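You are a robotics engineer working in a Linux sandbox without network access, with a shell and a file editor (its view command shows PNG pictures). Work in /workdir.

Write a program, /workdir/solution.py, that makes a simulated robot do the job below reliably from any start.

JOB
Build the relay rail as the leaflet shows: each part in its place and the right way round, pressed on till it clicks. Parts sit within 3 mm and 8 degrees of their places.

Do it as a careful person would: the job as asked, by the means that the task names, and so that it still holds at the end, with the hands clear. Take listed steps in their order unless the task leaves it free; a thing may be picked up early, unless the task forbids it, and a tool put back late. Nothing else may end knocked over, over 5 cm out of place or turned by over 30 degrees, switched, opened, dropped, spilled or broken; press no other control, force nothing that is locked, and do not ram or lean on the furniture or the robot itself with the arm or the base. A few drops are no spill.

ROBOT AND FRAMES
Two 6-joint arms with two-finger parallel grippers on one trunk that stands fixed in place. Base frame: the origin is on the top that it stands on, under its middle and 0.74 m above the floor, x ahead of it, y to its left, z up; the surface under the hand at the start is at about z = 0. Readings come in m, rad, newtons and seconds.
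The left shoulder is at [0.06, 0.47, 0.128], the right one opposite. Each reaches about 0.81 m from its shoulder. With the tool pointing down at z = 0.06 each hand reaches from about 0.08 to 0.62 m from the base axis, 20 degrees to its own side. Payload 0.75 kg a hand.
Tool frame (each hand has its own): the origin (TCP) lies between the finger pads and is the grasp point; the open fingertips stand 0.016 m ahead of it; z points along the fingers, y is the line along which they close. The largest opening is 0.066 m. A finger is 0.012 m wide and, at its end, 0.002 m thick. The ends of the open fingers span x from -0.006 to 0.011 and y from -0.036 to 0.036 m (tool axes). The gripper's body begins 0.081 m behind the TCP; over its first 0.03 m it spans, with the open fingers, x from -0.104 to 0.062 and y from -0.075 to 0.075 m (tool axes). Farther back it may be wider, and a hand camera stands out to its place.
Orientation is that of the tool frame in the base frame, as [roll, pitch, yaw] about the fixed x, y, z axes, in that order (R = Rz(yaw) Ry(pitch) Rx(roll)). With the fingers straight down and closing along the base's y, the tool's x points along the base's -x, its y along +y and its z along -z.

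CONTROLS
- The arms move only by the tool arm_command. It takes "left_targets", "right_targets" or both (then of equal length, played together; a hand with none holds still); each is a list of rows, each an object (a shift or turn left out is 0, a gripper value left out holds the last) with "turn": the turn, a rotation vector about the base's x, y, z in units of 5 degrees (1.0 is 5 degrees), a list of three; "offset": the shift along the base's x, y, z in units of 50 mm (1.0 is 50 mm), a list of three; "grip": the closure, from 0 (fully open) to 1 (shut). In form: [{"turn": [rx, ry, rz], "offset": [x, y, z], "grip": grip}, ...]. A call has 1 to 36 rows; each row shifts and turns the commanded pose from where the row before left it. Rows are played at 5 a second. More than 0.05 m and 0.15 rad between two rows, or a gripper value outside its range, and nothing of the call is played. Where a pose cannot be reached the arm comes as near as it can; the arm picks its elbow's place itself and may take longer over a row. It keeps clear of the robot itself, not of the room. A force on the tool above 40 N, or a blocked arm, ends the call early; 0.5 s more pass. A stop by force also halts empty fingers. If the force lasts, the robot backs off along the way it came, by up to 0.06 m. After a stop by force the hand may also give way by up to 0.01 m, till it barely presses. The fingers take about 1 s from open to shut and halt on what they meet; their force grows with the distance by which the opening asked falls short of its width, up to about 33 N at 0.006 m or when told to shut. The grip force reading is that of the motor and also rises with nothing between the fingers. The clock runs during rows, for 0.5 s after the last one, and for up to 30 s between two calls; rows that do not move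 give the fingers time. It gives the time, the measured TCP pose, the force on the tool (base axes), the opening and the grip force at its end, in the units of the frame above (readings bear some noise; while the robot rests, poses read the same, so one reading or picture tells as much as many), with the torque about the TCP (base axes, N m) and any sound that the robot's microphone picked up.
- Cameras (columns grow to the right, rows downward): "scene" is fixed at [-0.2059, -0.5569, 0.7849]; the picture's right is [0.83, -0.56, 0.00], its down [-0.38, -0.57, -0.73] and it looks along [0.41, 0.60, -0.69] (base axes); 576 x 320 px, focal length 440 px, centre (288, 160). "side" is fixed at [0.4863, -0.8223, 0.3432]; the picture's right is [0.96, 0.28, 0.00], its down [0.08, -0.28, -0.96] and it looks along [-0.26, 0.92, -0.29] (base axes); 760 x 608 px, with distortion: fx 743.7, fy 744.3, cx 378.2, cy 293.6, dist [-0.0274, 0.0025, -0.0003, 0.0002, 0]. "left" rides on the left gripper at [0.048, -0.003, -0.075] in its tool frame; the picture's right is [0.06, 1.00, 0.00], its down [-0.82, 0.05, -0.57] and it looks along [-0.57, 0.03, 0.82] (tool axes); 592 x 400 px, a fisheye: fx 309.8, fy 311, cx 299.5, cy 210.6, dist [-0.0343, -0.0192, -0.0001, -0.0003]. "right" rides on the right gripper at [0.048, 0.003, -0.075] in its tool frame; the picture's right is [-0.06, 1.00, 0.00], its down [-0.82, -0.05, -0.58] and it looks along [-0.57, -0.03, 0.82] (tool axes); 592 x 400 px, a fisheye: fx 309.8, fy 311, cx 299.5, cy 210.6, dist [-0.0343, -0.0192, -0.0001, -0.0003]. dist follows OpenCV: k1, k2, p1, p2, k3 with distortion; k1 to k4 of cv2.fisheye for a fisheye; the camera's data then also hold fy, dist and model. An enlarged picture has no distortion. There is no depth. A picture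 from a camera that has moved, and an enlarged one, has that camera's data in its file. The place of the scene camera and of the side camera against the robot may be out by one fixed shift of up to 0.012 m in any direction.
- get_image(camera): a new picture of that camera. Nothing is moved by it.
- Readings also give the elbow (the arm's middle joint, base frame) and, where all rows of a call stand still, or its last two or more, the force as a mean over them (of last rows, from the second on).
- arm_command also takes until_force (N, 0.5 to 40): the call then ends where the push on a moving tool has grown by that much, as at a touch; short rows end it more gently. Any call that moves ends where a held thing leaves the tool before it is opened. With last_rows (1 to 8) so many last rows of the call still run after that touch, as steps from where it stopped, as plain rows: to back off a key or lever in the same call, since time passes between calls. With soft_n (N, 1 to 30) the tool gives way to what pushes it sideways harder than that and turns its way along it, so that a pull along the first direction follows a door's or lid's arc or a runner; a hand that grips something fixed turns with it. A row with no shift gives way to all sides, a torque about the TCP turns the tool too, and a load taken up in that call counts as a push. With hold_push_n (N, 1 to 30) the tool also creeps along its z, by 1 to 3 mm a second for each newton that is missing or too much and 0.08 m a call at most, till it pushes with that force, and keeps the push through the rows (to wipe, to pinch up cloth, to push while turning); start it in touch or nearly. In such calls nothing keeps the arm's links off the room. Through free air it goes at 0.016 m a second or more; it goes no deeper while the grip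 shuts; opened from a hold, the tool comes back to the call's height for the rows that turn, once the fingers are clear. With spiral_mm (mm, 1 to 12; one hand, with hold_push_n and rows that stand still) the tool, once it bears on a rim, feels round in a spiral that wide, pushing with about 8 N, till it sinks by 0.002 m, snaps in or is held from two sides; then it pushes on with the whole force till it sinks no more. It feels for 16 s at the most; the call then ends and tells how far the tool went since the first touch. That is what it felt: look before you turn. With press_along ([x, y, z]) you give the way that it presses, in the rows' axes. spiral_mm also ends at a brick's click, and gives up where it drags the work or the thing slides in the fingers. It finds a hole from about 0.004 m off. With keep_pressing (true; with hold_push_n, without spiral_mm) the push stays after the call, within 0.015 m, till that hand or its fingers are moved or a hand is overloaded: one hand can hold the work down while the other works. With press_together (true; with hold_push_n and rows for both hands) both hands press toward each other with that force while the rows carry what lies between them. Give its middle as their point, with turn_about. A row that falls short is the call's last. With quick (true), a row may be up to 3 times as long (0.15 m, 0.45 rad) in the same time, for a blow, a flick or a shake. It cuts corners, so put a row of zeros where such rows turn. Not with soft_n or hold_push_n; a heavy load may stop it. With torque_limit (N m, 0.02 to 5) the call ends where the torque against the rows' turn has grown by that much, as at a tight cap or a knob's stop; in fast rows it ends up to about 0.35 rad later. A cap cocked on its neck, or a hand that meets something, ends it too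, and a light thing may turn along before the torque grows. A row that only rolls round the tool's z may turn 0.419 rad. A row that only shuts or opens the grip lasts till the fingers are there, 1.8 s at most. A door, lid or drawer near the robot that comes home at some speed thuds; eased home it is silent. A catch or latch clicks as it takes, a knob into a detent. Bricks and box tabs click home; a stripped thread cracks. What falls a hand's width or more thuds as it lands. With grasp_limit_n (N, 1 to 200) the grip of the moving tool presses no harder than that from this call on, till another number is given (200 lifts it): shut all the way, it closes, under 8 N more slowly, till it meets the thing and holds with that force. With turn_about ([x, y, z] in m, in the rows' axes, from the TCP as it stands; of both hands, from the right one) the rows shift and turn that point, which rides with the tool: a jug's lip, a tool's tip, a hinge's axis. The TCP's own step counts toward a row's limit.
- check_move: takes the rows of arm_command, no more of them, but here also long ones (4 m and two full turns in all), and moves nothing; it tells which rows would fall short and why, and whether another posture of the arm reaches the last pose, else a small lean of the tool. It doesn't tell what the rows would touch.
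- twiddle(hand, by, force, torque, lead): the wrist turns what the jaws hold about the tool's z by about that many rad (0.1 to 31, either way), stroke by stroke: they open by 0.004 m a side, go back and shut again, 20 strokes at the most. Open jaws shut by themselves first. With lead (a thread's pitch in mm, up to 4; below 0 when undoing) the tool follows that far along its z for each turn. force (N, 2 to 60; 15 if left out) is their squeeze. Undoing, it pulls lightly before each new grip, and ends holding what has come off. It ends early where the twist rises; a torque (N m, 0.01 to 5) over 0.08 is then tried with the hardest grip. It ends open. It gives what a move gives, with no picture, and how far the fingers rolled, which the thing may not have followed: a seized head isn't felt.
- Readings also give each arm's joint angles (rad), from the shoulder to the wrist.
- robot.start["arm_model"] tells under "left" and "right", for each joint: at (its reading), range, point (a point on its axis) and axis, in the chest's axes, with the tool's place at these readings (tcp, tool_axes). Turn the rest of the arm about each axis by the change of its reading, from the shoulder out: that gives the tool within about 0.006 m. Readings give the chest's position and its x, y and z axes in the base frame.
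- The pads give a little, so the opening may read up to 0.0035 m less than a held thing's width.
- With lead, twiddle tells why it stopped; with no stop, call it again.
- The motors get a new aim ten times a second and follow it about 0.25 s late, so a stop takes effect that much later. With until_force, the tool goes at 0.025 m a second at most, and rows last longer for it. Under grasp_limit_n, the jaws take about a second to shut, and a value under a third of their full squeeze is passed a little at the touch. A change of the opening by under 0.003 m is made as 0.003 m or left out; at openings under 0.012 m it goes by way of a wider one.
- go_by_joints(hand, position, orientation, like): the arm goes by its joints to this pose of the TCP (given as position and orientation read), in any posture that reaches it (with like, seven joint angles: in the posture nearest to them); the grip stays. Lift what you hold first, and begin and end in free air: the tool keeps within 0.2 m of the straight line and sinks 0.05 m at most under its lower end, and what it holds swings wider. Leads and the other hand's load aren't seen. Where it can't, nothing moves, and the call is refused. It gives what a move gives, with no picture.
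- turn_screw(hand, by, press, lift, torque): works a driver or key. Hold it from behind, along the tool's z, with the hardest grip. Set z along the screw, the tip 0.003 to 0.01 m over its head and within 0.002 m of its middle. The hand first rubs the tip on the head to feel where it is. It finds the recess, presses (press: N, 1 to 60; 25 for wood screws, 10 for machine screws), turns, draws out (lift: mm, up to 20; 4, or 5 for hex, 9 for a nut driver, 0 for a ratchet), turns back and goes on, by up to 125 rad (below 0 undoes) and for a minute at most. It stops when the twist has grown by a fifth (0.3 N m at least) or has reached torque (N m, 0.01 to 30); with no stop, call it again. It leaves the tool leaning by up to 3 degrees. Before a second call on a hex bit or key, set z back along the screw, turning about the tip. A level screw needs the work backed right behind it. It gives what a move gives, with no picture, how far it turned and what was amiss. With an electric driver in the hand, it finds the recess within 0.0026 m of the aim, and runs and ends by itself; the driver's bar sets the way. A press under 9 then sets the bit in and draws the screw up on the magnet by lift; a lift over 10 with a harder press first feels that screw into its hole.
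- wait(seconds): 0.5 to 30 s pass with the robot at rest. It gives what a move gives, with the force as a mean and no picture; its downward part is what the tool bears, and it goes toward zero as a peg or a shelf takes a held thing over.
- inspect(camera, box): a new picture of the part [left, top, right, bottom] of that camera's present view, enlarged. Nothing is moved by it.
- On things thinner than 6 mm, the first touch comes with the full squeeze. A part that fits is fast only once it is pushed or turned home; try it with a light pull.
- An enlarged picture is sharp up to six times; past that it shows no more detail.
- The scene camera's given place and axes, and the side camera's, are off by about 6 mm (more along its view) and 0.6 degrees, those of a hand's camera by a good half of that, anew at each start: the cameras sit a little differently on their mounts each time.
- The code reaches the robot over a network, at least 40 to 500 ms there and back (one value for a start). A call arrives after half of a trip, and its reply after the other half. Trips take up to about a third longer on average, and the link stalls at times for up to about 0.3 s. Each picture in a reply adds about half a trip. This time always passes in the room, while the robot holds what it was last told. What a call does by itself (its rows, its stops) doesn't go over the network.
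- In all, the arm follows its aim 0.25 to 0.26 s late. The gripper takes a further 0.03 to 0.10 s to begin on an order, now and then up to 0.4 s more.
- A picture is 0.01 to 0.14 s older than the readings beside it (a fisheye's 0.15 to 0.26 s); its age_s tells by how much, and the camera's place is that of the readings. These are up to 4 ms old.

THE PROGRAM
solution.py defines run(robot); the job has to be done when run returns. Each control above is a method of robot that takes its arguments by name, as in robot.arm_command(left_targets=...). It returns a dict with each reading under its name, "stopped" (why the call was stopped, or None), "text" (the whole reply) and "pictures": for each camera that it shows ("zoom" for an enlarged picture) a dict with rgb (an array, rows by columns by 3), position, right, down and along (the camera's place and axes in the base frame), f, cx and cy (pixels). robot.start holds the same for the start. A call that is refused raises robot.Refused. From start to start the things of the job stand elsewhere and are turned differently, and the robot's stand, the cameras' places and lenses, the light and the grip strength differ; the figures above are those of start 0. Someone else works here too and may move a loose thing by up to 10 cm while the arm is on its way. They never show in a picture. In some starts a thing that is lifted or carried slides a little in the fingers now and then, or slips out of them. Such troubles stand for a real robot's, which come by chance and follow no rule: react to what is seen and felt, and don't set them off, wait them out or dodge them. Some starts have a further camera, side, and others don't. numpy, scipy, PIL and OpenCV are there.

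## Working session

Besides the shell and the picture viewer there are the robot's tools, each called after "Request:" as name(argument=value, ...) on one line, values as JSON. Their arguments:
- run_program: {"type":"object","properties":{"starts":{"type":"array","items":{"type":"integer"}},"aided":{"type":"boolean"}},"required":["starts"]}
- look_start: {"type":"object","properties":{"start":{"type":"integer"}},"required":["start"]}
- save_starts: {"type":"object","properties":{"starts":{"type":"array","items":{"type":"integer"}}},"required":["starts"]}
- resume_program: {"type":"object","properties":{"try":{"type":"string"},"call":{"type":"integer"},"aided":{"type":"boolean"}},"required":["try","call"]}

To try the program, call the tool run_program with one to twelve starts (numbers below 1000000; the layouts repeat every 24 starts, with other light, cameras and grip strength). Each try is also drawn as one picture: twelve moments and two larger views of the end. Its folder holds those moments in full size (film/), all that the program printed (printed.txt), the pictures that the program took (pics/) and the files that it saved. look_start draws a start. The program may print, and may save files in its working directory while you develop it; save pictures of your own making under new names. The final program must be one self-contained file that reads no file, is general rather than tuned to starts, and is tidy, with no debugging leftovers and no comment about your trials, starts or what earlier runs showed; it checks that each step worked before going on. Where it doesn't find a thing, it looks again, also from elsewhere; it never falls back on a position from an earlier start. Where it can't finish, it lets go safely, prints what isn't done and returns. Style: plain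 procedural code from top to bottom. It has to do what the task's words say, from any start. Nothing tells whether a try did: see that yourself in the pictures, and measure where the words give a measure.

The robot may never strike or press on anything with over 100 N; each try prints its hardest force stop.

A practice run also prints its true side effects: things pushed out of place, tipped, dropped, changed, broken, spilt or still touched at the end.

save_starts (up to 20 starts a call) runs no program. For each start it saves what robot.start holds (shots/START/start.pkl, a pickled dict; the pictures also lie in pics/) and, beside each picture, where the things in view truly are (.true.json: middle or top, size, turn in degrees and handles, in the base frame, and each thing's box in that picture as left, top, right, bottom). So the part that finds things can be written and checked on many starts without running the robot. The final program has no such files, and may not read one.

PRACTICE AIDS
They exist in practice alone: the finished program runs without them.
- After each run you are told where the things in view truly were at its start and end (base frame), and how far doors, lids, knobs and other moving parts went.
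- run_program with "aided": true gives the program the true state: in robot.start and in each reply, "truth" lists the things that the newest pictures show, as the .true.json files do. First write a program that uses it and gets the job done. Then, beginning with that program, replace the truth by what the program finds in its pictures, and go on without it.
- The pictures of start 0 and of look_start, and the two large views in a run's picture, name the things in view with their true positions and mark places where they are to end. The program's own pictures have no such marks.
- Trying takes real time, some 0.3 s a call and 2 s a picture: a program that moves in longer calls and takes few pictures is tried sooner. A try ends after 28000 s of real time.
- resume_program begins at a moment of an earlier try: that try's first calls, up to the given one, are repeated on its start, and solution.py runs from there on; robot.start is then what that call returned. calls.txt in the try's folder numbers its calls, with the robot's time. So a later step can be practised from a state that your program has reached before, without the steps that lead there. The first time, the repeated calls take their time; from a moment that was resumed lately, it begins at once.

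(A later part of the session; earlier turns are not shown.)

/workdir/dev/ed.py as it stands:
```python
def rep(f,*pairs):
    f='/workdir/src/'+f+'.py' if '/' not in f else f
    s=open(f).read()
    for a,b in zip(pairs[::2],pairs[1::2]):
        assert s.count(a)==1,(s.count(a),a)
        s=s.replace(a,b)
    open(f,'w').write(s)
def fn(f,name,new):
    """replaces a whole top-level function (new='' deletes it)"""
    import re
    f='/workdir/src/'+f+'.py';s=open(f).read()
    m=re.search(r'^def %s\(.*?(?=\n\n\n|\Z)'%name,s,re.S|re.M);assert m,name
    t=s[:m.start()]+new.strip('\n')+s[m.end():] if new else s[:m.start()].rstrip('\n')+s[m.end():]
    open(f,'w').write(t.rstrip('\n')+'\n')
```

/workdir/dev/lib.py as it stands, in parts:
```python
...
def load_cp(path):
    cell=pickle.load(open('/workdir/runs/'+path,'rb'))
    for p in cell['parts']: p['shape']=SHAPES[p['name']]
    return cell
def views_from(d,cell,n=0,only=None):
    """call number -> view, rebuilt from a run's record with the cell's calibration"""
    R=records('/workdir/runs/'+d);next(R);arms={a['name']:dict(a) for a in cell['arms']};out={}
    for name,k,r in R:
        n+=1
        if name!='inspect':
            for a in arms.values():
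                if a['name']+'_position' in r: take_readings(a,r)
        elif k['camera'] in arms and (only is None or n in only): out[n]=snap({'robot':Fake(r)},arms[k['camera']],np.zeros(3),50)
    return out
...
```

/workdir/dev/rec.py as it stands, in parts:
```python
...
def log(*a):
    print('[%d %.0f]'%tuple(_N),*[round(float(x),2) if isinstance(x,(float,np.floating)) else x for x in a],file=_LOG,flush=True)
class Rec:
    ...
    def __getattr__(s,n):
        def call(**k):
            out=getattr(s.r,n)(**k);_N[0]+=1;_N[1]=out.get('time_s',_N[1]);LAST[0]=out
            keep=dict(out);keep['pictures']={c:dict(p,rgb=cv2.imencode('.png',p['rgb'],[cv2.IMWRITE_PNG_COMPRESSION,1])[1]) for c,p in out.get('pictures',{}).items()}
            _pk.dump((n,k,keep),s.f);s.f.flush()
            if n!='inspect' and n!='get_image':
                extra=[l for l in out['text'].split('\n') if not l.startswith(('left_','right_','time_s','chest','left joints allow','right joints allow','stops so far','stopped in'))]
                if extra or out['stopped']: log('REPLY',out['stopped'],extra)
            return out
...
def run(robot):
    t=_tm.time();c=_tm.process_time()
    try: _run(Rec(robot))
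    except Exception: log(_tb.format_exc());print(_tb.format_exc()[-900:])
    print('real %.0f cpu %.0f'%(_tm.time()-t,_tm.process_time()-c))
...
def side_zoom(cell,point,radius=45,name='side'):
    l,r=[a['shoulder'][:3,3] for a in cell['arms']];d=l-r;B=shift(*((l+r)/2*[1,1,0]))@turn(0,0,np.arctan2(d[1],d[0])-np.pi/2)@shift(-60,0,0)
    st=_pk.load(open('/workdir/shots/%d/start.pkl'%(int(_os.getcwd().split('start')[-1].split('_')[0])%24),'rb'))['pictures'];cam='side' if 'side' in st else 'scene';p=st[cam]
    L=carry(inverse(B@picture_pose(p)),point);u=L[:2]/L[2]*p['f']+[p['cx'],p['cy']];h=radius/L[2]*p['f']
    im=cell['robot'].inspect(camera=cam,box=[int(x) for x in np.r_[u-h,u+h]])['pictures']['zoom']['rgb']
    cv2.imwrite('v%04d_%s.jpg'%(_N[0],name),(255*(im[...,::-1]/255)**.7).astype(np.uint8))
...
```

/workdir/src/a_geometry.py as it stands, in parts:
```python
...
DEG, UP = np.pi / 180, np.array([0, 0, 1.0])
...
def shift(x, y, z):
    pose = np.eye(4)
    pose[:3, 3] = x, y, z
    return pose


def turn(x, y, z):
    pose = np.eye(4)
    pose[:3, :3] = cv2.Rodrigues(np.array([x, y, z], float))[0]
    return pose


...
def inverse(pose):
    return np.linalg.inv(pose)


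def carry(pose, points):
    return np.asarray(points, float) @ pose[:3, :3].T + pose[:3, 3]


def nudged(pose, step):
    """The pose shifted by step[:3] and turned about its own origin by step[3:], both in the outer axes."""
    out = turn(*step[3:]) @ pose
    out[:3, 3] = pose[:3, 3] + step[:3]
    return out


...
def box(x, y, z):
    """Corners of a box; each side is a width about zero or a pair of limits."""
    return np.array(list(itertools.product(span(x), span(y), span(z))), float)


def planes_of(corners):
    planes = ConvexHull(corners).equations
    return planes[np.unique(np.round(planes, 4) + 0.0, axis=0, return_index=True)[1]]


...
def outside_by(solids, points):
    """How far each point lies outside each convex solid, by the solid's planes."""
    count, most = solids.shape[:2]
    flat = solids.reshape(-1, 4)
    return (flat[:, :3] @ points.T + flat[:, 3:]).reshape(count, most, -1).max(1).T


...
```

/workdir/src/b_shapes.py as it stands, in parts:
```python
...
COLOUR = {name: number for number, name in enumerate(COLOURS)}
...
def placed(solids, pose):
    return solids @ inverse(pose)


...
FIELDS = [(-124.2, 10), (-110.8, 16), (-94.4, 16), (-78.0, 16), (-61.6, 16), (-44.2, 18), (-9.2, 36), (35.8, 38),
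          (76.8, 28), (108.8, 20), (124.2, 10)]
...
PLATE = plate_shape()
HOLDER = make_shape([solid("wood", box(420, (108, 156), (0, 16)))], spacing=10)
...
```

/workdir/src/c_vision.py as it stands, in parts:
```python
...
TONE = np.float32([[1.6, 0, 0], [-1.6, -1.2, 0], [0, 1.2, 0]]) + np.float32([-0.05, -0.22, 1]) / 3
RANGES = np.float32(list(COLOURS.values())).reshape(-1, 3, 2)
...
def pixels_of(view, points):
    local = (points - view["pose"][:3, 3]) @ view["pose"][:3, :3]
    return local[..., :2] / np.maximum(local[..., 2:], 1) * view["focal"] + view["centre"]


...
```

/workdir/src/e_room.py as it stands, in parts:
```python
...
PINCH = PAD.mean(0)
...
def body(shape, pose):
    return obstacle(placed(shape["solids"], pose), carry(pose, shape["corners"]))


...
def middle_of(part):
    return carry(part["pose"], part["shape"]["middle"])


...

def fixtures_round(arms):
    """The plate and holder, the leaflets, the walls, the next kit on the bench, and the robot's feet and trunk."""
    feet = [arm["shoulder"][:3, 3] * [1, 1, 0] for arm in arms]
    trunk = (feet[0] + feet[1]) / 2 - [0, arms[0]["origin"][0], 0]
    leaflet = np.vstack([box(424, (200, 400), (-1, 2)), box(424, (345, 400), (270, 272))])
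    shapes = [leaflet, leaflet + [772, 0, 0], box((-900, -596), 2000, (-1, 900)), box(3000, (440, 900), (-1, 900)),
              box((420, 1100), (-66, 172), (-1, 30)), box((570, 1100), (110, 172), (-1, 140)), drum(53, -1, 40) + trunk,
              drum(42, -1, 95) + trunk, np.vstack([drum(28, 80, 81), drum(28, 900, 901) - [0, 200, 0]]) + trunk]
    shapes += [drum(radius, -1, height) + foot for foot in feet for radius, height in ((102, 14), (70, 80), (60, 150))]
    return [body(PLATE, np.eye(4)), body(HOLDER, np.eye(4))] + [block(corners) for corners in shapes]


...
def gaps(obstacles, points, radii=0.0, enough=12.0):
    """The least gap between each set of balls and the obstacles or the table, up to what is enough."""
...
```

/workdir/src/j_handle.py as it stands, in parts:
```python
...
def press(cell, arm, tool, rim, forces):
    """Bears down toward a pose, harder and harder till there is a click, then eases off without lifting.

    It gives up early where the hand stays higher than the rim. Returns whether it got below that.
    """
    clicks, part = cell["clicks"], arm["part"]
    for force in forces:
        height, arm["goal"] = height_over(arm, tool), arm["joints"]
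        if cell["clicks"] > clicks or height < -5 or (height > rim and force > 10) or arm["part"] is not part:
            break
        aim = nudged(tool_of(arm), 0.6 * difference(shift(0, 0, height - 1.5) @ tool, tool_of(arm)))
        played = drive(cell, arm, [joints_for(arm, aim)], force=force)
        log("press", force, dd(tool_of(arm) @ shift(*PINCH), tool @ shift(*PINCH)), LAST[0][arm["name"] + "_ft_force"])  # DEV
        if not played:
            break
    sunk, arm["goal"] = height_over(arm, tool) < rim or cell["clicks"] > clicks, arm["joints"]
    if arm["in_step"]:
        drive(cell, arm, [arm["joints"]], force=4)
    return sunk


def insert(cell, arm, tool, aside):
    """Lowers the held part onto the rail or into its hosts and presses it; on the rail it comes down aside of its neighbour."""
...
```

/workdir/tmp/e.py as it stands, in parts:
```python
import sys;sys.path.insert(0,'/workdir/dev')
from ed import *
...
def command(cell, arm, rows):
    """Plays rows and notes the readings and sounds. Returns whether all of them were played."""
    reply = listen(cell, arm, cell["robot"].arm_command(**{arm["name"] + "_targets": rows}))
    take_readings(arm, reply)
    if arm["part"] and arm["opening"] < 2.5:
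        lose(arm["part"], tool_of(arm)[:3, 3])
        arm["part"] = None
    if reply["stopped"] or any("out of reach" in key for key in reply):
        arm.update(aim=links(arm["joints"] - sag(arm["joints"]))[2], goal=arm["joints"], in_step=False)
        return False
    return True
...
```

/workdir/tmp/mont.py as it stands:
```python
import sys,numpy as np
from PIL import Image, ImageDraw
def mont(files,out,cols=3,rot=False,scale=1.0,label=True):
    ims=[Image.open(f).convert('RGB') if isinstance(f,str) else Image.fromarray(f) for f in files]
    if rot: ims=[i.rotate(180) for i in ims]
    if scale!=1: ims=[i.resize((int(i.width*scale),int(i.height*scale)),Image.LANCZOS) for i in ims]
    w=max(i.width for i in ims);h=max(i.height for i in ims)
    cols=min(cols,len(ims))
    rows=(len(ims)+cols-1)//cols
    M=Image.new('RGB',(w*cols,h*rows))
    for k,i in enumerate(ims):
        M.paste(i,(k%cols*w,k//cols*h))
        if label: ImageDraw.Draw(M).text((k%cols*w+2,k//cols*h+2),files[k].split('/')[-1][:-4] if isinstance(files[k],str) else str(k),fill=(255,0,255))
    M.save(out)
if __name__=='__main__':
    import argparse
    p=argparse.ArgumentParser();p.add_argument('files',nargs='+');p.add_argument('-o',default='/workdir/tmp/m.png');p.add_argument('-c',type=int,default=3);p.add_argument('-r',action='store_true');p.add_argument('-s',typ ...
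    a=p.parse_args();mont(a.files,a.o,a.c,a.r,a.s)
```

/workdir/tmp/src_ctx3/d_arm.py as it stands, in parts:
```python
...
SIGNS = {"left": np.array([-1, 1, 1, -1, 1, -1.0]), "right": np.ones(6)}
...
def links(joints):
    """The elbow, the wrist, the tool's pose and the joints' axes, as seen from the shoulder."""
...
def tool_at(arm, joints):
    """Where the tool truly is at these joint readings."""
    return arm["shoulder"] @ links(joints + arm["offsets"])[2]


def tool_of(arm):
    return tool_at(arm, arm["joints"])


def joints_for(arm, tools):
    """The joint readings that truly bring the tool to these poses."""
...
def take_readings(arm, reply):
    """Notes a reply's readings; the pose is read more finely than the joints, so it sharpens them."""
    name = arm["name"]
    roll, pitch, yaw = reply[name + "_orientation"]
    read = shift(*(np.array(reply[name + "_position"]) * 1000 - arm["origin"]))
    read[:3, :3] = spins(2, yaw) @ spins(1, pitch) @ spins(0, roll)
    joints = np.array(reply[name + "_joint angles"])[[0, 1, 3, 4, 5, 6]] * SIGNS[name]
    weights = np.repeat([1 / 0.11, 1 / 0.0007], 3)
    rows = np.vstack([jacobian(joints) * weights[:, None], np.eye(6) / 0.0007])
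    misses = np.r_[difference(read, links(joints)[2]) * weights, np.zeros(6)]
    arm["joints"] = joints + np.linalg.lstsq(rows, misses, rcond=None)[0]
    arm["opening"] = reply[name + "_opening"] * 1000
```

Request:
run_program(starts=[24,43,29])

```text
start 24: the program ran to its end; ended at 268 s after 110 calls; force stops 0; side effects: none; picture: runs/020_start24/film.png
truly, at the start (base frame, m): end stop middle [0.198, 0.301, 0.021], turned -95.0 degrees; earth terminal middle [0.082, 0.091, 0.008], turned -105.0 degrees; neutral terminal middle [0.334, 0.183, 0.008], turned -103.0 degrees; line terminal middle [0.217, 0.193, 0.008], turned -110.0 degrees; line terminal middle [0.107, 0.254, 0.008], turned 138.0 degrees; fuse terminal middle [0.39, 0.286, 0.009], turned -159.0 degrees; rail power supply middle [0.109, -0.095, 0.018], turned -85.0 degrees; rail socket middle [0.309, -0.258, 0.016], turned 179.0 degrees; rail socket middle [0.217, -0.243, 0.016], turned 105.0 degrees; rail socket middle [0.36, -0.354, 0.01], turned -90.0 degrees; end stop middle [0.38, 0.389, 0.021], turned -69.0 degrees; terminal bridge middle [0.189, -0.017, 0.005], turned -104.0 degrees; fuse carrier middle [0.311, 0.047, 0.016], turned 91.0 degrees; lamp module middle [0.363, 0.048, 0.005], turned 107.0 degrees; lamp module middle [0.243, 0.055, 0.013], turned -36.0 degrees; lamp module middle [0.278, -0.06, 0.014], turned 1.0 degrees
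truly, at the end (base frame, m): end stop middle [0.198, 0.301, 0.021], turned -95.0 degrees; earth terminal middle [0.082, 0.091, 0.008], turned -105.0 degrees; neutral terminal middle [0.334, 0.183, 0.008], turned -103.0 degrees; line terminal middle [0.217, 0.193, 0.008], turned -110.0 degrees; line terminal middle [0.107, 0.254, 0.008], turned 138.0 degrees; fuse terminal middle [0.39, 0.286, 0.009], turned -159.0 degrees; rail power supply middle [0.109, -0.095, 0.018], turned -85.0 degrees; rail socket middle [0.309, -0.258, 0.016], turned 179.0 degrees; rail socket middle [0.217, -0.243, 0.016], turned 105.0 degrees; rail socket middle [0.36, -0.354, 0.01], turned -90.0 degrees; end stop middle [0.38, 0.389, 0.021], turned -69.0 degrees; terminal bridge middle [0.189, -0.017, 0.005], turned -104.0 degrees; fuse carrier middle [0.311, 0.047, 0.016], turned 91.0 degrees; lamp module middle [0.363, 0.048, 0.005], turned 107.0 degrees; lamp module middle [0.243, 0.055, 0.013], turned -36.0 degrees; lamp module middle [0.278, -0.06, 0.014], turned 1.0 degrees
bot))
         ~~~~^^^^^^^^^^^^
  File "solution.py", line 1945, in run
    build(cell)
    ~~~~~^^^^^^
  File "solution.py", line 1930, in build
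    work(cell)
    ~~~~^^^^^^
  File "solution.py", line 1937, in work
    advance(cell, part)
    ~~~~~~~^^^^^^^^^^^^
  File "solution.py", line 1912, in advance
    for other in in_the_way(cell, part):
                 ~~~~~~~~~~^^^^^^^^^^^^
  File "solution.py", line 1602, in in_the_way
    now, later = ((grasp_costs(cell, obstacles + more, other["pose"], grasps, 7) + grasps["carrying"]).min()
    ^^^^^^^^^^
  File "solution.py", line 1602, in <genexpr>
    now, later = ((grasp_costs(cell, obstacles + more, other["pose"], grasps, 7) + grasps["carrying"]).min()
                   ~~~~~~~~~~~~~~~~~~~~~~~~~~~~~~~~~~~~~~~~~~~~~~~~~~~~~~~~~~~~~~^~~~~~~~~~~~~~~~~~~~
ValueError: operands could not be broadcast together with shapes (3900,) (1950,) 

real 179 cpu 34

start 43: the program ran to its end; ended at 367 s after 147 calls; force stops 0; side effects: none; picture: runs/020_start43/film.png
truly, at the start (base frame, m): end stop middle [0.271, 0.45, 0.021], turned -93.0 degrees; earth terminal middle [0.446, 0.437, 0.008], turned 173.0 degrees; neutral terminal middle [0.437, 0.541, 0.008], turned 174.0 degrees; line terminal middle [0.135, 0.266, 0.008], turned 66.0 degrees; line terminal middle [0.34, 0.329, 0.008], turned -11.0 degrees; fuse terminal middle [0.269, 0.555, 0.009], turned 82.0 degrees; rail power supply middle [0.179, 0.075, 0.018], turned -172.0 degrees; rail socket middle [0.397, -0.235, 0.016], turned 44.0 degrees; rail socket middle [0.232, -0.148, 0.016], turned -6.0 degrees; rail socket middle [0.107, -0.026, 0.01], turned -56.0 degrees; end stop middle [0.277, 0.483, 0.021], turned -87.0 degrees; terminal bridge middle [0.148, 0.362, 0.005], turned -52.0 degrees; fuse carrier middle [0.347, 0.533, 0.008], turned 101.0 degrees; lamp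 module middle [0.277, -0.016, 0.014], turned -162.0 degrees; lamp module middle [0.347, 0.132, 0.009], turned -146.0 degrees; lamp module middle [0.431, 0.352, 0.005], turned 72.0 degrees
truly, at the end (base frame, m): end stop middle [0.271, 0.45, 0.021], turned -93.0 degrees; earth terminal middle [0.446, 0.437, 0.008], turned 173.0 degrees; neutral terminal middle [0.437, 0.541, 0.008], turned 174.0 degrees; line terminal middle [0.135, 0.266, 0.008], turned 66.0 degrees; line terminal middle [0.34, 0.329, 0.008], turned -11.0 degrees; fuse terminal middle [0.269, 0.555, 0.009], turned 82.0 degrees; rail power supply middle [0.179, 0.075, 0.018], turned -172.0 degrees; rail socket middle [0.397, -0.235, 0.016], turned 44.0 degrees; rail socket middle [0.232, -0.148, 0.016], turned -6.0 degrees; rail socket middle [0.107, -0.026, 0.01], turned -56.0 degrees; end stop middle [0.275, 0.224, 0.032], turned 90.0 degrees; terminal bridge middle [0.148, 0.362, 0.005], turned -52.0 degrees; fuse carrier middle [0.347, 0.533, 0.008], turned 101.0 degrees; lamp module middle [0.277, -0.016, 0.014], turned -162.0 degrees; lamp module middle [0.347, 0.132, 0.009], turned -146.0 degrees; lamp module middle [0.431, 0.352, 0.005], turned 72.0 degrees
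bot))
         ~~~~^^^^^^^^^^^^
  File "solution.py", line 1945, in run
    build(cell)
    ~~~~~^^^^^^
  File "solution.py", line 1930, in build
    work(cell)
    ~~~~^^^^^^
  File "solution.py", line 1937, in work
    advance(cell, part)
    ~~~~~~~^^^^^^^^^^^^
  File "solution.py", line 1912, in advance
    for other in in_the_way(cell, part):
                 ~~~~~~~~~~^^^^^^^^^^^^
  File "solution.py", line 1602, in in_the_way
    now, later = ((grasp_costs(cell, obstacles + more, other["pose"], grasps, 7) + grasps["carrying"]).min()
    ^^^^^^^^^^
  File "solution.py", line 1602, in <genexpr>
    now, later = ((grasp_costs(cell, obstacles + more, other["pose"], grasps, 7) + grasps["carrying"]).min()
                   ~~~~~~~~~~~~~~~~~~~~~~~~~~~~~~~~~~~~~~~~~~~~~~~~~~~~~~~~~~~~~~^~~~~~~~~~~~~~~~~~~~
ValueError: operands could not be broadcast together with shapes (8720,) (4360,) 

real 257 cpu 59

start 29: the program ran to its end; ended at 305 s after 112 calls; force stops 0; side effects: none; picture: runs/020_start29/film.png
truly, at the start (base frame, m): end stop middle [0.207, 0.313, 0.021], turned -58.0 degrees; earth terminal middle [0.359, 0.253, 0.008], turned 140.0 degrees; neutral terminal middle [0.502, 0.278, 0.008], turned 91.0 degrees; line terminal middle [0.35, 0.179, 0.028], turned 79.0 degrees; line terminal middle [0.23, 0.424, 0.008], turned -127.0 degrees; fuse terminal middle [0.147, 0.043, 0.009], turned -9.0 degrees; rail power supply middle [0.126, -0.074, 0.018], turned -71.0 degrees; rail socket middle [0.362, -0.321, 0.016], turned 17.0 degrees; rail socket middle [0.086, -0.318, 0.016], turned -38.0 degrees; rail socket middle [0.198, -0.195, 0.01], turned -79.0 degrees; end stop middle [0.324, 0.342, 0.021], turned -106.0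 degrees; terminal bridge middle [0.452, 0.361, 0.005], turned 86.0 degrees; fuse carrier middle [0.375, 0.417, 0.008], turned 124.0 degrees; lamp module middle [0.246, -0.078, 0.013], turned -27.0 degrees; lamp module middle [0.272, 0.221, 0.005], turned 31.0 degrees; lamp module middle [0.363, 0.088, 0.005], turned 175.0 degrees
truly, at the end (base frame, m): end stop middle [0.207, 0.313, 0.021], turned -58.0 degrees; earth terminal middle [0.359, 0.253, 0.008], turned 140.0 degrees; neutral terminal middle [0.502, 0.278, 0.008], turned 91.0 degrees; line terminal middle [0.35, 0.179, 0.028], turned 79.0 degrees; line terminal middle [0.23, 0.424, 0.008], turned -127.0 degrees; fuse terminal middle [0.147, 0.043, 0.009], turned -9.0 degrees; rail power supply middle [0.126, -0.074, 0.018], turned -71.0 degrees; rail socket middle [0.362, -0.321, 0.016], turned 17.0 degrees; rail socket middle [0.086, -0.318, 0.016], turned -38.0 degrees; rail socket middle [0.198, -0.195, 0.01], turned -79.0 degrees; end stop middle [0.324, 0.342, 0.021], turned -106.0 degrees; terminal bridge middle [0.452, 0.361, 0.005], turned 86.0 degrees; fuse carrier middle [0.375, 0.417, 0.008], turned 124.0 degrees; lamp module middle [0.246, -0.078, 0.013], turned -27.0 degrees; lamp module middle [0.272, 0.221, 0.005], turned 31.0 degrees; lamp module middle [0.363, 0.088, 0.005], turned 175.0 degrees
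bot))
         ~~~~^^^^^^^^^^^^
  File "solution.py", line 1945, in run
    build(cell)
    ~~~~~^^^^^^
  File "solution.py", line 1930, in build
    work(cell)
    ~~~~^^^^^^
  File "solution.py", line 1937, in work
    advance(cell, part)
    ~~~~~~~^^^^^^^^^^^^
  File "solution.py", line 1912, in advance
    for other in in_the_way(cell, part):
                 ~~~~~~~~~~^^^^^^^^^^^^
  File "solution.py", line 1602, in in_the_way
    now, later = ((grasp_costs(cell, obstacles + more, other["pose"], grasps, 7) + grasps["carrying"]).min()
    ^^^^^^^^^^
  File "solution.py", line 1602, in <genexpr>
    now, later = ((grasp_costs(cell, obstacles + more, other["pose"], grasps, 7) + grasps["carrying"]).min()
                   ~~~~~~~~~~~~~~~~~~~~~~~~~~~~~~~~~~~~~~~~~~~~~~~~~~~~~~~~~~~~~~^~~~~~~~~~~~~~~~~~~~
ValueError: operands could not be broadcast together with shapes (3900,) (1950,) 

real 194 cpu 33
```

```bash
cd /workdir && python - <<'E'
import sys;sys.path.insert(0,'/workdir/dev')
from ed import *
rep('i_plan','grasps, 7) + grasps["carrying"]).min()','grasps, 7) + np.tile(grasps["carrying"], 2)).min()')
rep('/workdir/dev/rec.py','print(_tb.format_exc()[-900:])','print(_tb.format_exc()[-90:])')
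E
for s in 24 43 29; do echo == $s; grep -v "steer\|press\|register\| way" runs/020_start$s/log.txt | grep "^\[" | sed 's/  */ /g' | awk '/sighting/{printf "%s ", $4; next} /found/{printf "%s%s:%s ", $4,$5,$6; next} {print}' | cut -c1-900 | head -24; done
cat > dev/mock.py <<'E'
"""mock.py RUN/cpN.pkl [trouble] : kinematic stand-in to catch code errors"""
import sys;sys.path.insert(0,"/workdir/dev")
import lib
from lib import *
import copy
src=load_cp(sys.argv[1]);TROUBLE=float(sys.argv[2]) if len(sys.argv)>2 else 0;rng=np.random.default_rng(int(sys.argv[3]) if len(sys.argv)>3 else 0)
lib.PLAY*=0;lib.DROOP*=0;LOG=open('/workdir/tmp/mock_%s.txt'%sys.argv[1].split('/')[0],'w');lib.LAST=[None]
lib.log=lambda *a:print(*[round(float(x),2) if isinstance(x,(float,np.floating)) else x for x in a],file=LOG,flush=True);lib.checkpoint=lambda c:0
TAB=np.array([130,150,120.])
def rgb_of(c,sh):
    t=RANGES[c].mean(1)+[0,0,sh] if c>2 else np.array([.1,0,-.8])
    return np.clip((np.exp(t@np.linalg.inv(TONE))*1.18-.18)*TAB,0,255).tolist()
def faces(S):
    if 'F' not in S:
        S['F']=[]
        for h in S['hulls'][len(S['hulls'])-len(S['opaque']):]:
            P=planes_of(h);t=S['tint'][np.abs(outside_by(P[None],S['face'])[:,0])<.05];t=t[t>2];col=np.bincount(t).argmax() if len(t) else COLOUR['black']
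            S['F'].append([(p[:3],h[np.abs(h@p[:3]+p[3])<.02],col) for p in P])
        if S['sign']: x,y,z=S['sign'];S['F'].append([(UP,box(x+3,(y[0]-2,y[1]+2),(z,z)),COLOUR['navy'])])
    return S['F']
class Mock:
    class Refused(Exception): pass
    def __init__(s):
        s.arms={a['name']:dict(copy.deepcopy({k:v for k,v in a.items() if k!='part'}),held=None) for a in src['arms']}
        s.parts=[dict(p,clicked=p['done']) for p in src['parts']];s.n=0
        for a in s.arms.values(): a['cmd']=links(a['joints'])[2]
    def reply(s,heard='',stopped=None):
        r={'stopped':stopped,'heard':heard};s.n+=1
        for n,a in s.arms.items():
            T=links(a['joints'])[2];r.update({n+'_position':(T[:3,3]+a['origin'])/1000,n+'_orientation':Rot.from_matrix(T[:3,:3]).as_euler('xyz'),n+'_joint angles':np.insert(a['joints']*SIGNS[n],2,0),n+'_opening':a['opening']/1000,n+'_ft_force':0})
        lib.LAST[0]=r;return r
    def scatter(s,p):
        for _ in range(999):
            P=shift(*(p['pose'][:2,3]+rng.normal(size=2)*40),0)@turn(0,0,rng.random()*6)@turn(0,np.pi/2,0);P[2,3]=p['shape']['size'][0]/2
            if gaps(src['fixtures']+[body(q['shape'],q['pose']) for q in s.parts if q is not p],carry(P,p['shape']['face'])+UP*2)>1: break
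        p['pose']=P;lib.log('### moved',p['name'])
    def go_by_joints(s,hand,position,**k):
        a=s.arms[hand];a['cmd']=links(a['joints'])[2];return s.arm_command(**{hand+'_targets':[{'offset':[0,0,.3]}]})
    def arm_command(s,**k):
        (n,rows),=k.items();a=s.arms[n[:-8]];heard='';assert 0<len(rows)<37;json.dumps(rows)
        for row in rows:
            a['cmd']=nudged(a['cmd'],np.r_[np.array(row.get('offset',[0,0,0]))*50,np.array(row.get('turn',[0,0,0]))*5*DEG]);T=a['shoulder']@a['cmd']
            T=tool_at(a,joints_for(dict(a,offsets=0),shift(*rng.normal(size=3)*.3)@T));p=a['held']
            if p:
                P=T@a['hold'];seat=min((q['place'] for q in s.parts if q['name']==p['name']),key=lambda x:np.linalg.norm((x-P)[:2,3]));floor=-carry(P,p['shape']['corners'])[:,2].min()
                if np.abs((P-seat)[:2,3]).max()<6:
                    floor=(seat-P)[2,3]+1.3*(not p['clicked'])
                    if floor>8+30*(p.get('hard',0)) and not p['clicked']: p['clicked']=True;heard='snap';floor-=1.3
                T=shift(0,0,max(floor,0))@T;p['pose']=T@a['hold']
            else:
                for q in s.parts:
                    tip=carry(inverse(q['pose'])@T,[3.5,0,16]);d=q['shape']['size'][2]-tip[2]
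                    if d>0 and np.abs(tip[:2]).max()<7 and q['pose'][2,2]>.9 and (a['opening']<1 or abs(a['opening']-33)<.01):
                        T=shift(0,0,d)@T
                        if d>8 and not q['clicked']: q['clicked']=True;heard='snap';q['pose']=shift(0,0,-1.3)@q['pose']
            a['joints']=joints_for(a,T)
            if 'grip' in row:
                o=66*(1-row['grip'])
                if o>a['opening']: a['held']=None
                elif not p:
                    for q in s.parts:
                        if outside_by(placed(q['shape']['solids'],q['pose']),carry(T,PINCH)[None]).min()<1.5:
                            ax=np.abs((inverse(q['pose'])@T)[:3,1]).argmax();w=np.ptp(q['shape']['hulls'][0] if ax<2 else q['shape']['corners'],axis=0)[ax]-1
                            if o<w<a['opening']: o=w;a['held']=q;a['hold']=inverse(T)@q['pose'];q['hard']=rng.random()<TROUBLE
                a['opening']=o
            elif p and len(rows)>8 and rng.random()<TROUBLE/20:
                if rng.random()<.5: a['hold']=shift(*PINCH)@turn(0,rng.normal()*.25,0)@shift(0,0,2)@shift(*-PINCH)@a['hold'];lib.log('### slid')
                else: a['held']=None;a['opening']=0;s.scatter(p);a['cmd']=links(a['joints'])[2];return s.reply('thud','left the tool')
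        if rng.random()<TROUBLE/40:
            L=[q for q in s.parts if not q['clicked'] and abs(q['pose'][1,3])>25 and all(b['held'] is not q for b in s.arms.values())]
            if L: s.scatter(L[0])
        return s.reply(heard)
    def inspect(s,camera,box):
        a=s.arms[camera];L=a['lens'];json.dumps(box);b=np.array(box,float);assert b.min()>=0 and b[2]<=592 and b[3]<=400
        c=(np.array([b[[0,1]],b[[2,3]],b[[0,3]],b[[2,1]]])-[L['cx'],L['cy']])/L['f'];r=np.linalg.norm(c,axis=1)[:,None];c=c/r*np.tan(np.minimum(r,1.1));f=592/np.ptp(c,axis=0).max();ce=296-(c.min(0)+c.max(0))/2*f
        v={'pose':tool_of(a)@a['mount'],'focal':f,'centre':ce-.5};eye=v['pose'][:3,3];im=np.zeros((592,592,3),np.uint8)+TAB.astype(np.uint8)
        def poly(P,col): cv2.fillConvexPoly(im,cv2.convexHull(np.clip(pixels_of(v,P)*16,-2e5,2e5).astype(np.int32)),col,cv2.LINE_8,4)
        def show(S,P,order=True):
            e=carry(inverse(P),eye);F=faces(S)
            if order: F=sorted(F,key=lambda so:np.vstack([f[1] for f in so])[:,2].mean()*np.sign(e[2]-S['middle'][2]))
            for so in F:
                for n,pts,col in so:
                    if (e-pts[0])@n>0: poly(carry(P,pts),rgb_of(col,(P[:3,:3]@n)@[.12,.2,.3]))
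        show(PLATE,np.eye(4),False);poly(lib.box(260,(-59,-52),(8,8)),rgb_of(COLOUR['yellow'],.3))
        for x in range(-125,126,25): poly(lib.box((x-7.5,x+7.5),5,(9,9)),rgb_of(0,0))
        for x,w in FIELDS:
            for y in(-1,1): cv2.polylines(im,[(pixels_of(v,np.array([[x-w/2,y*19,8],[x-w/2,y*45,8],[x+w/2,y*45,8],[x+w/2,y*19,8]]))*16).astype(np.int32)],False,(40,40,40),1,cv2.LINE_AA,4)
        show(HOLDER,np.eye(4))
        for p in sorted(s.parts,key=lambda p:-np.linalg.norm((middle_of(p)-eye)[:2])+999*(p['pose'][2,3]>30)): show(p['shape'],p['pose'])
        r=s.reply();r['pictures']={'zoom':{'rgb':im,'f':f,'cx':ce[0],'cy':ce[1]}};return r
m=Mock();cell=load_cp(sys.argv[1]);cell['robot']=m
for a in cell['arms']: a['in_step']=False
lib.make_cell=lambda r:cell;lib.build=work;t=time.time()
run(m);print(sys.argv[1],'calls',m.n,'%.0fs'%(time.time()-t),'clicked',sum(p['clicked'] for p in m.parts),'tries',[p['tries'] for p in cell['parts']])
E
ls runs/020*/cp*; (timeout 550 python dev/mock.py 020_start24/cp110.pkl 2>&1 | tail -8 & timeout 550 python dev/mock.py 020_start29/cp112.pkl 0.3 2>&1 | tail -8; wait)
```

```text
== 24
0.71 0.75 0.74 0.75 0.66 0.72 0.71 0.69 0.75 0.53 0.71 0.52 0.67 0.73 [36 105] calibrated 14 [1.94 1.43 2.05 1.62 1.61 2.55 2.49 2.59 1.84 2.61 2.1 0.81 2.07 1.59] [-471.57 -216.12 128.93] [ 0.88 0.01 0.12 -2.45 -0.29 -1.93]
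0.67 0.75 0.76 0.73 0.63 0.53 0.52 0.68 0.74 0.62 0.66 0.73 0.67 0.75 [69 204] calibrated 14 [2.29 2.01 2.71 2.9 2.12 2.71 3.44 2.07 2.69 2.5 2.32 2.25 2.84 3.45] [ 468.67 -211.09 129.06] [ 0.61 0.21 0.46 -1.88 0.38 -0.46]
earthterminal:0.86 bluesocket:0.84 neutralterminal:0.77 powersupply:0.77 fuseterminal:0.71 fusecarrier:0.7 endstop:0.69 greysocket:0.68 orangerelay:0.67 blacksocket:0.67 lineterminal:0.67 clearrelay:0.67 endstop:0.64 lineterminal:0.62 greenlamp:0.61 whiterelay:0.61 yellowlamp:0.6 redlamp:0.53 bridge0.52:[ [110 268] CHECKPOINT 
[110 268] Traceback (most recent call last):
== 43
0.71 0.67 0.76 0.72 0.68 0.68 0.64 [20 61] no route left [-0.26 -0.21 2.26 -0.68 1.16 1.21] [-1.89 -0.56 2.77 1.17 1.06 0.54]
0.56 0.69 0.74 0.6 0.82 0.69 0.65 [34 105] calibrated 15 [1.36 1.69 1.16 1.6 1.98 1.46 2.62 1.49 1.73 2.2 0.69 1.2 1.78 1.04] [-369. -216.07 127.84] [-0.6 0.16 -0.17 1.7 -0.17 -5.14]
0.66 0.66 0.67 0.72 0.56 0.73 0.6 0.54 0.66 0.67 0.53 0.61 0.53 0.62 [68 208] calibrated 14 [1.55 2.09 2.1 2.38 1.85 2.34 1.76 3.13 2.29 1.77 2.83 3.36 2.07 1.81] [ 568.4 -222.03 128.71] [ 0.4 0.08 0.5 -1.6 -2.81 0.85]
fuseterminal:0.82 neutralterminal:0.82 endstop:0.73 yellowlamp:0.71 blacksocket:0.7 bluesocket:0.7 powersupply:0.68 lineterminal:0.67 earthterminal:0.65 fusecarrier:0.65 lineterminal:0.64 greenlamp:0.61 whiterelay:0.6 greysocket:0.54 clearrelay:0.6 endstop:0.6 bridge0.49:[-262. orangerelay:0.41 redlamp:0.49 [114 312] CHECKPOINT 
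[121 323] measure end stop 0.71 [-0.1 -0.1 -0.8 0. 0.1 -0. ] gap [-1.33] [-0. -0. 1.]
[121 323] PLAN end stop 1 ('left', -1, True, array([ 0. , 0. , 27.09]), array([ 0., -0., -1.]))
[123 328] refit end stop 0.5 [ 0.1 0.4 -0.1 -0.5 -0.2 0.1]
[123 328] colour 0.94 0.47
[127 335] take [ 0.64 -0.14 -0.08] width 10.0 8.8
[128 337] mount cost 0.0
[132 348] refit end stop 0.59 [-0.1 -0.3 1.9 -0.1 0.7 -0.4]
[132 348] hold 0.59 [-0.1 -0.3 1.9 -0.1 0.7 -0.4]
[138 358] down [ 3.7 -0. 1.1 0.2 0.1 0. ]
[142 362] REPLY None ['heard: snap']
[147 367] refit end stop 0.66 [ 0.1 0. -0. 0.1 1.1 0.1]
[147 367] refit end stop 0.67 [ 0.1 0. -4. 0.1 1. 0.2]
[147 367] EXAMINE end stop True 0.67 [0.15 0.05 0.03] clicks 1 1
[147 367] CHECKPOINT 
[147 367] Traceback (most recent call last):
== 29
0.75 0.75 0.75 0.76 0.71 0.69 0.58 0.75 0.76 0.57 0.71 0.71 0.78 0.73 [35 111] calibrated 14 [1.99 1.69 1.75 1.88 1.83 2.05 2.03 1.48 2.11 1.54 1.96 3.02 2.09 1.81] [-467.89 -217.19 128.53] [-0.5 0.23 0.09 1.92 -0.81 0.57]
0.71 0.68 0.71 0.72 0.66 0.66 0.53 0.68 0.74 0.5 0.7 0.66 0.71 0.68 0.69 [71 230] calibrated 15 [1.14 1.32 1.78 1.15 1.19 0.29 2.18 1.13 2.13 1.7 1.69 1.04 0.71 0.95] [ 469.25 -217.52 127.69] [ 0.24 -0.17 0.21 -0.77 -1.08 -0.85]
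neutralterminal:0.88 powersupply:0.8 fuseterminal:0.76 bluesocket:0.73 fusecarrier:0.72 endstop:0.72 earthterminal:0.7 yellowlamp:0.68 blacksocket:0.66 bridge0.66:[-361.49 endstop:0.66 greenlamp:0.65 whiterelay:0.63 greysocket:0.62 orangerelay:0.59 lineterminal:0.57 clearrelay:0.56 redlamp:0.5 lineterminal:0.49 [112 304] CHECKPOINT 
[112 304] Traceback (most recent call last):
runs/020_start24/cp110.pkl
runs/020_start29/cp112.pkl
runs/020_start43/cp114.pkl
runs/020_start43/cp147.pkl
Not mounted: end stop, earth terminal, neutral terminal, line terminal, line terminal, fuse terminal, power supply, black socket, blue socket, grey socket, end stop, bridge, fuse carrier, red lamp, green lamp, yellow lamp, clear relay, orange relay, white relay
020_start29/cp112.pkl calls 574 31s clicked 1 tries [16, 0, 0, 0, 0, 0, 0, 0, 0, 0, 0, 0, 0, 0, 0, 0, 0, 0, 0]
Not mounted: earth terminal, neutral terminal, line terminal, line terminal, fuse terminal, power supply, black socket, blue socket, grey socket, end stop, bridge, fuse carrier, red lamp, green lamp, yellow lamp, clear relay, orange relay, white relay
020_start24/cp110.pkl calls 1018 81s clicked 2 tries [12, 16, 0, 0, 0, 0, 0, 0, 0, 0, 0, 0, 0, 0, 0, 0, 0, 0, 0]
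```

```bash
cd /workdir && wc -l src/*.py dev/*.py
```

```text
   114 src/a_geometry.py
   233 src/b_shapes.py
   173 src/c_vision.py
    92 src/d_arm.py
   136 src/e_room.py
   169 src/f_motion.py
   217 src/g_look.py
   301 src/h_find.py
   171 src/i_plan.py
   261 src/j_handle.py
    87 src/k_main.py
    49 dev/base0.py
     7 dev/build.py
    14 dev/ed.py
    47 dev/lib.py
    94 dev/mock.py
    49 dev/rec.py
     6 dev/sheet.py
  2220 total
```

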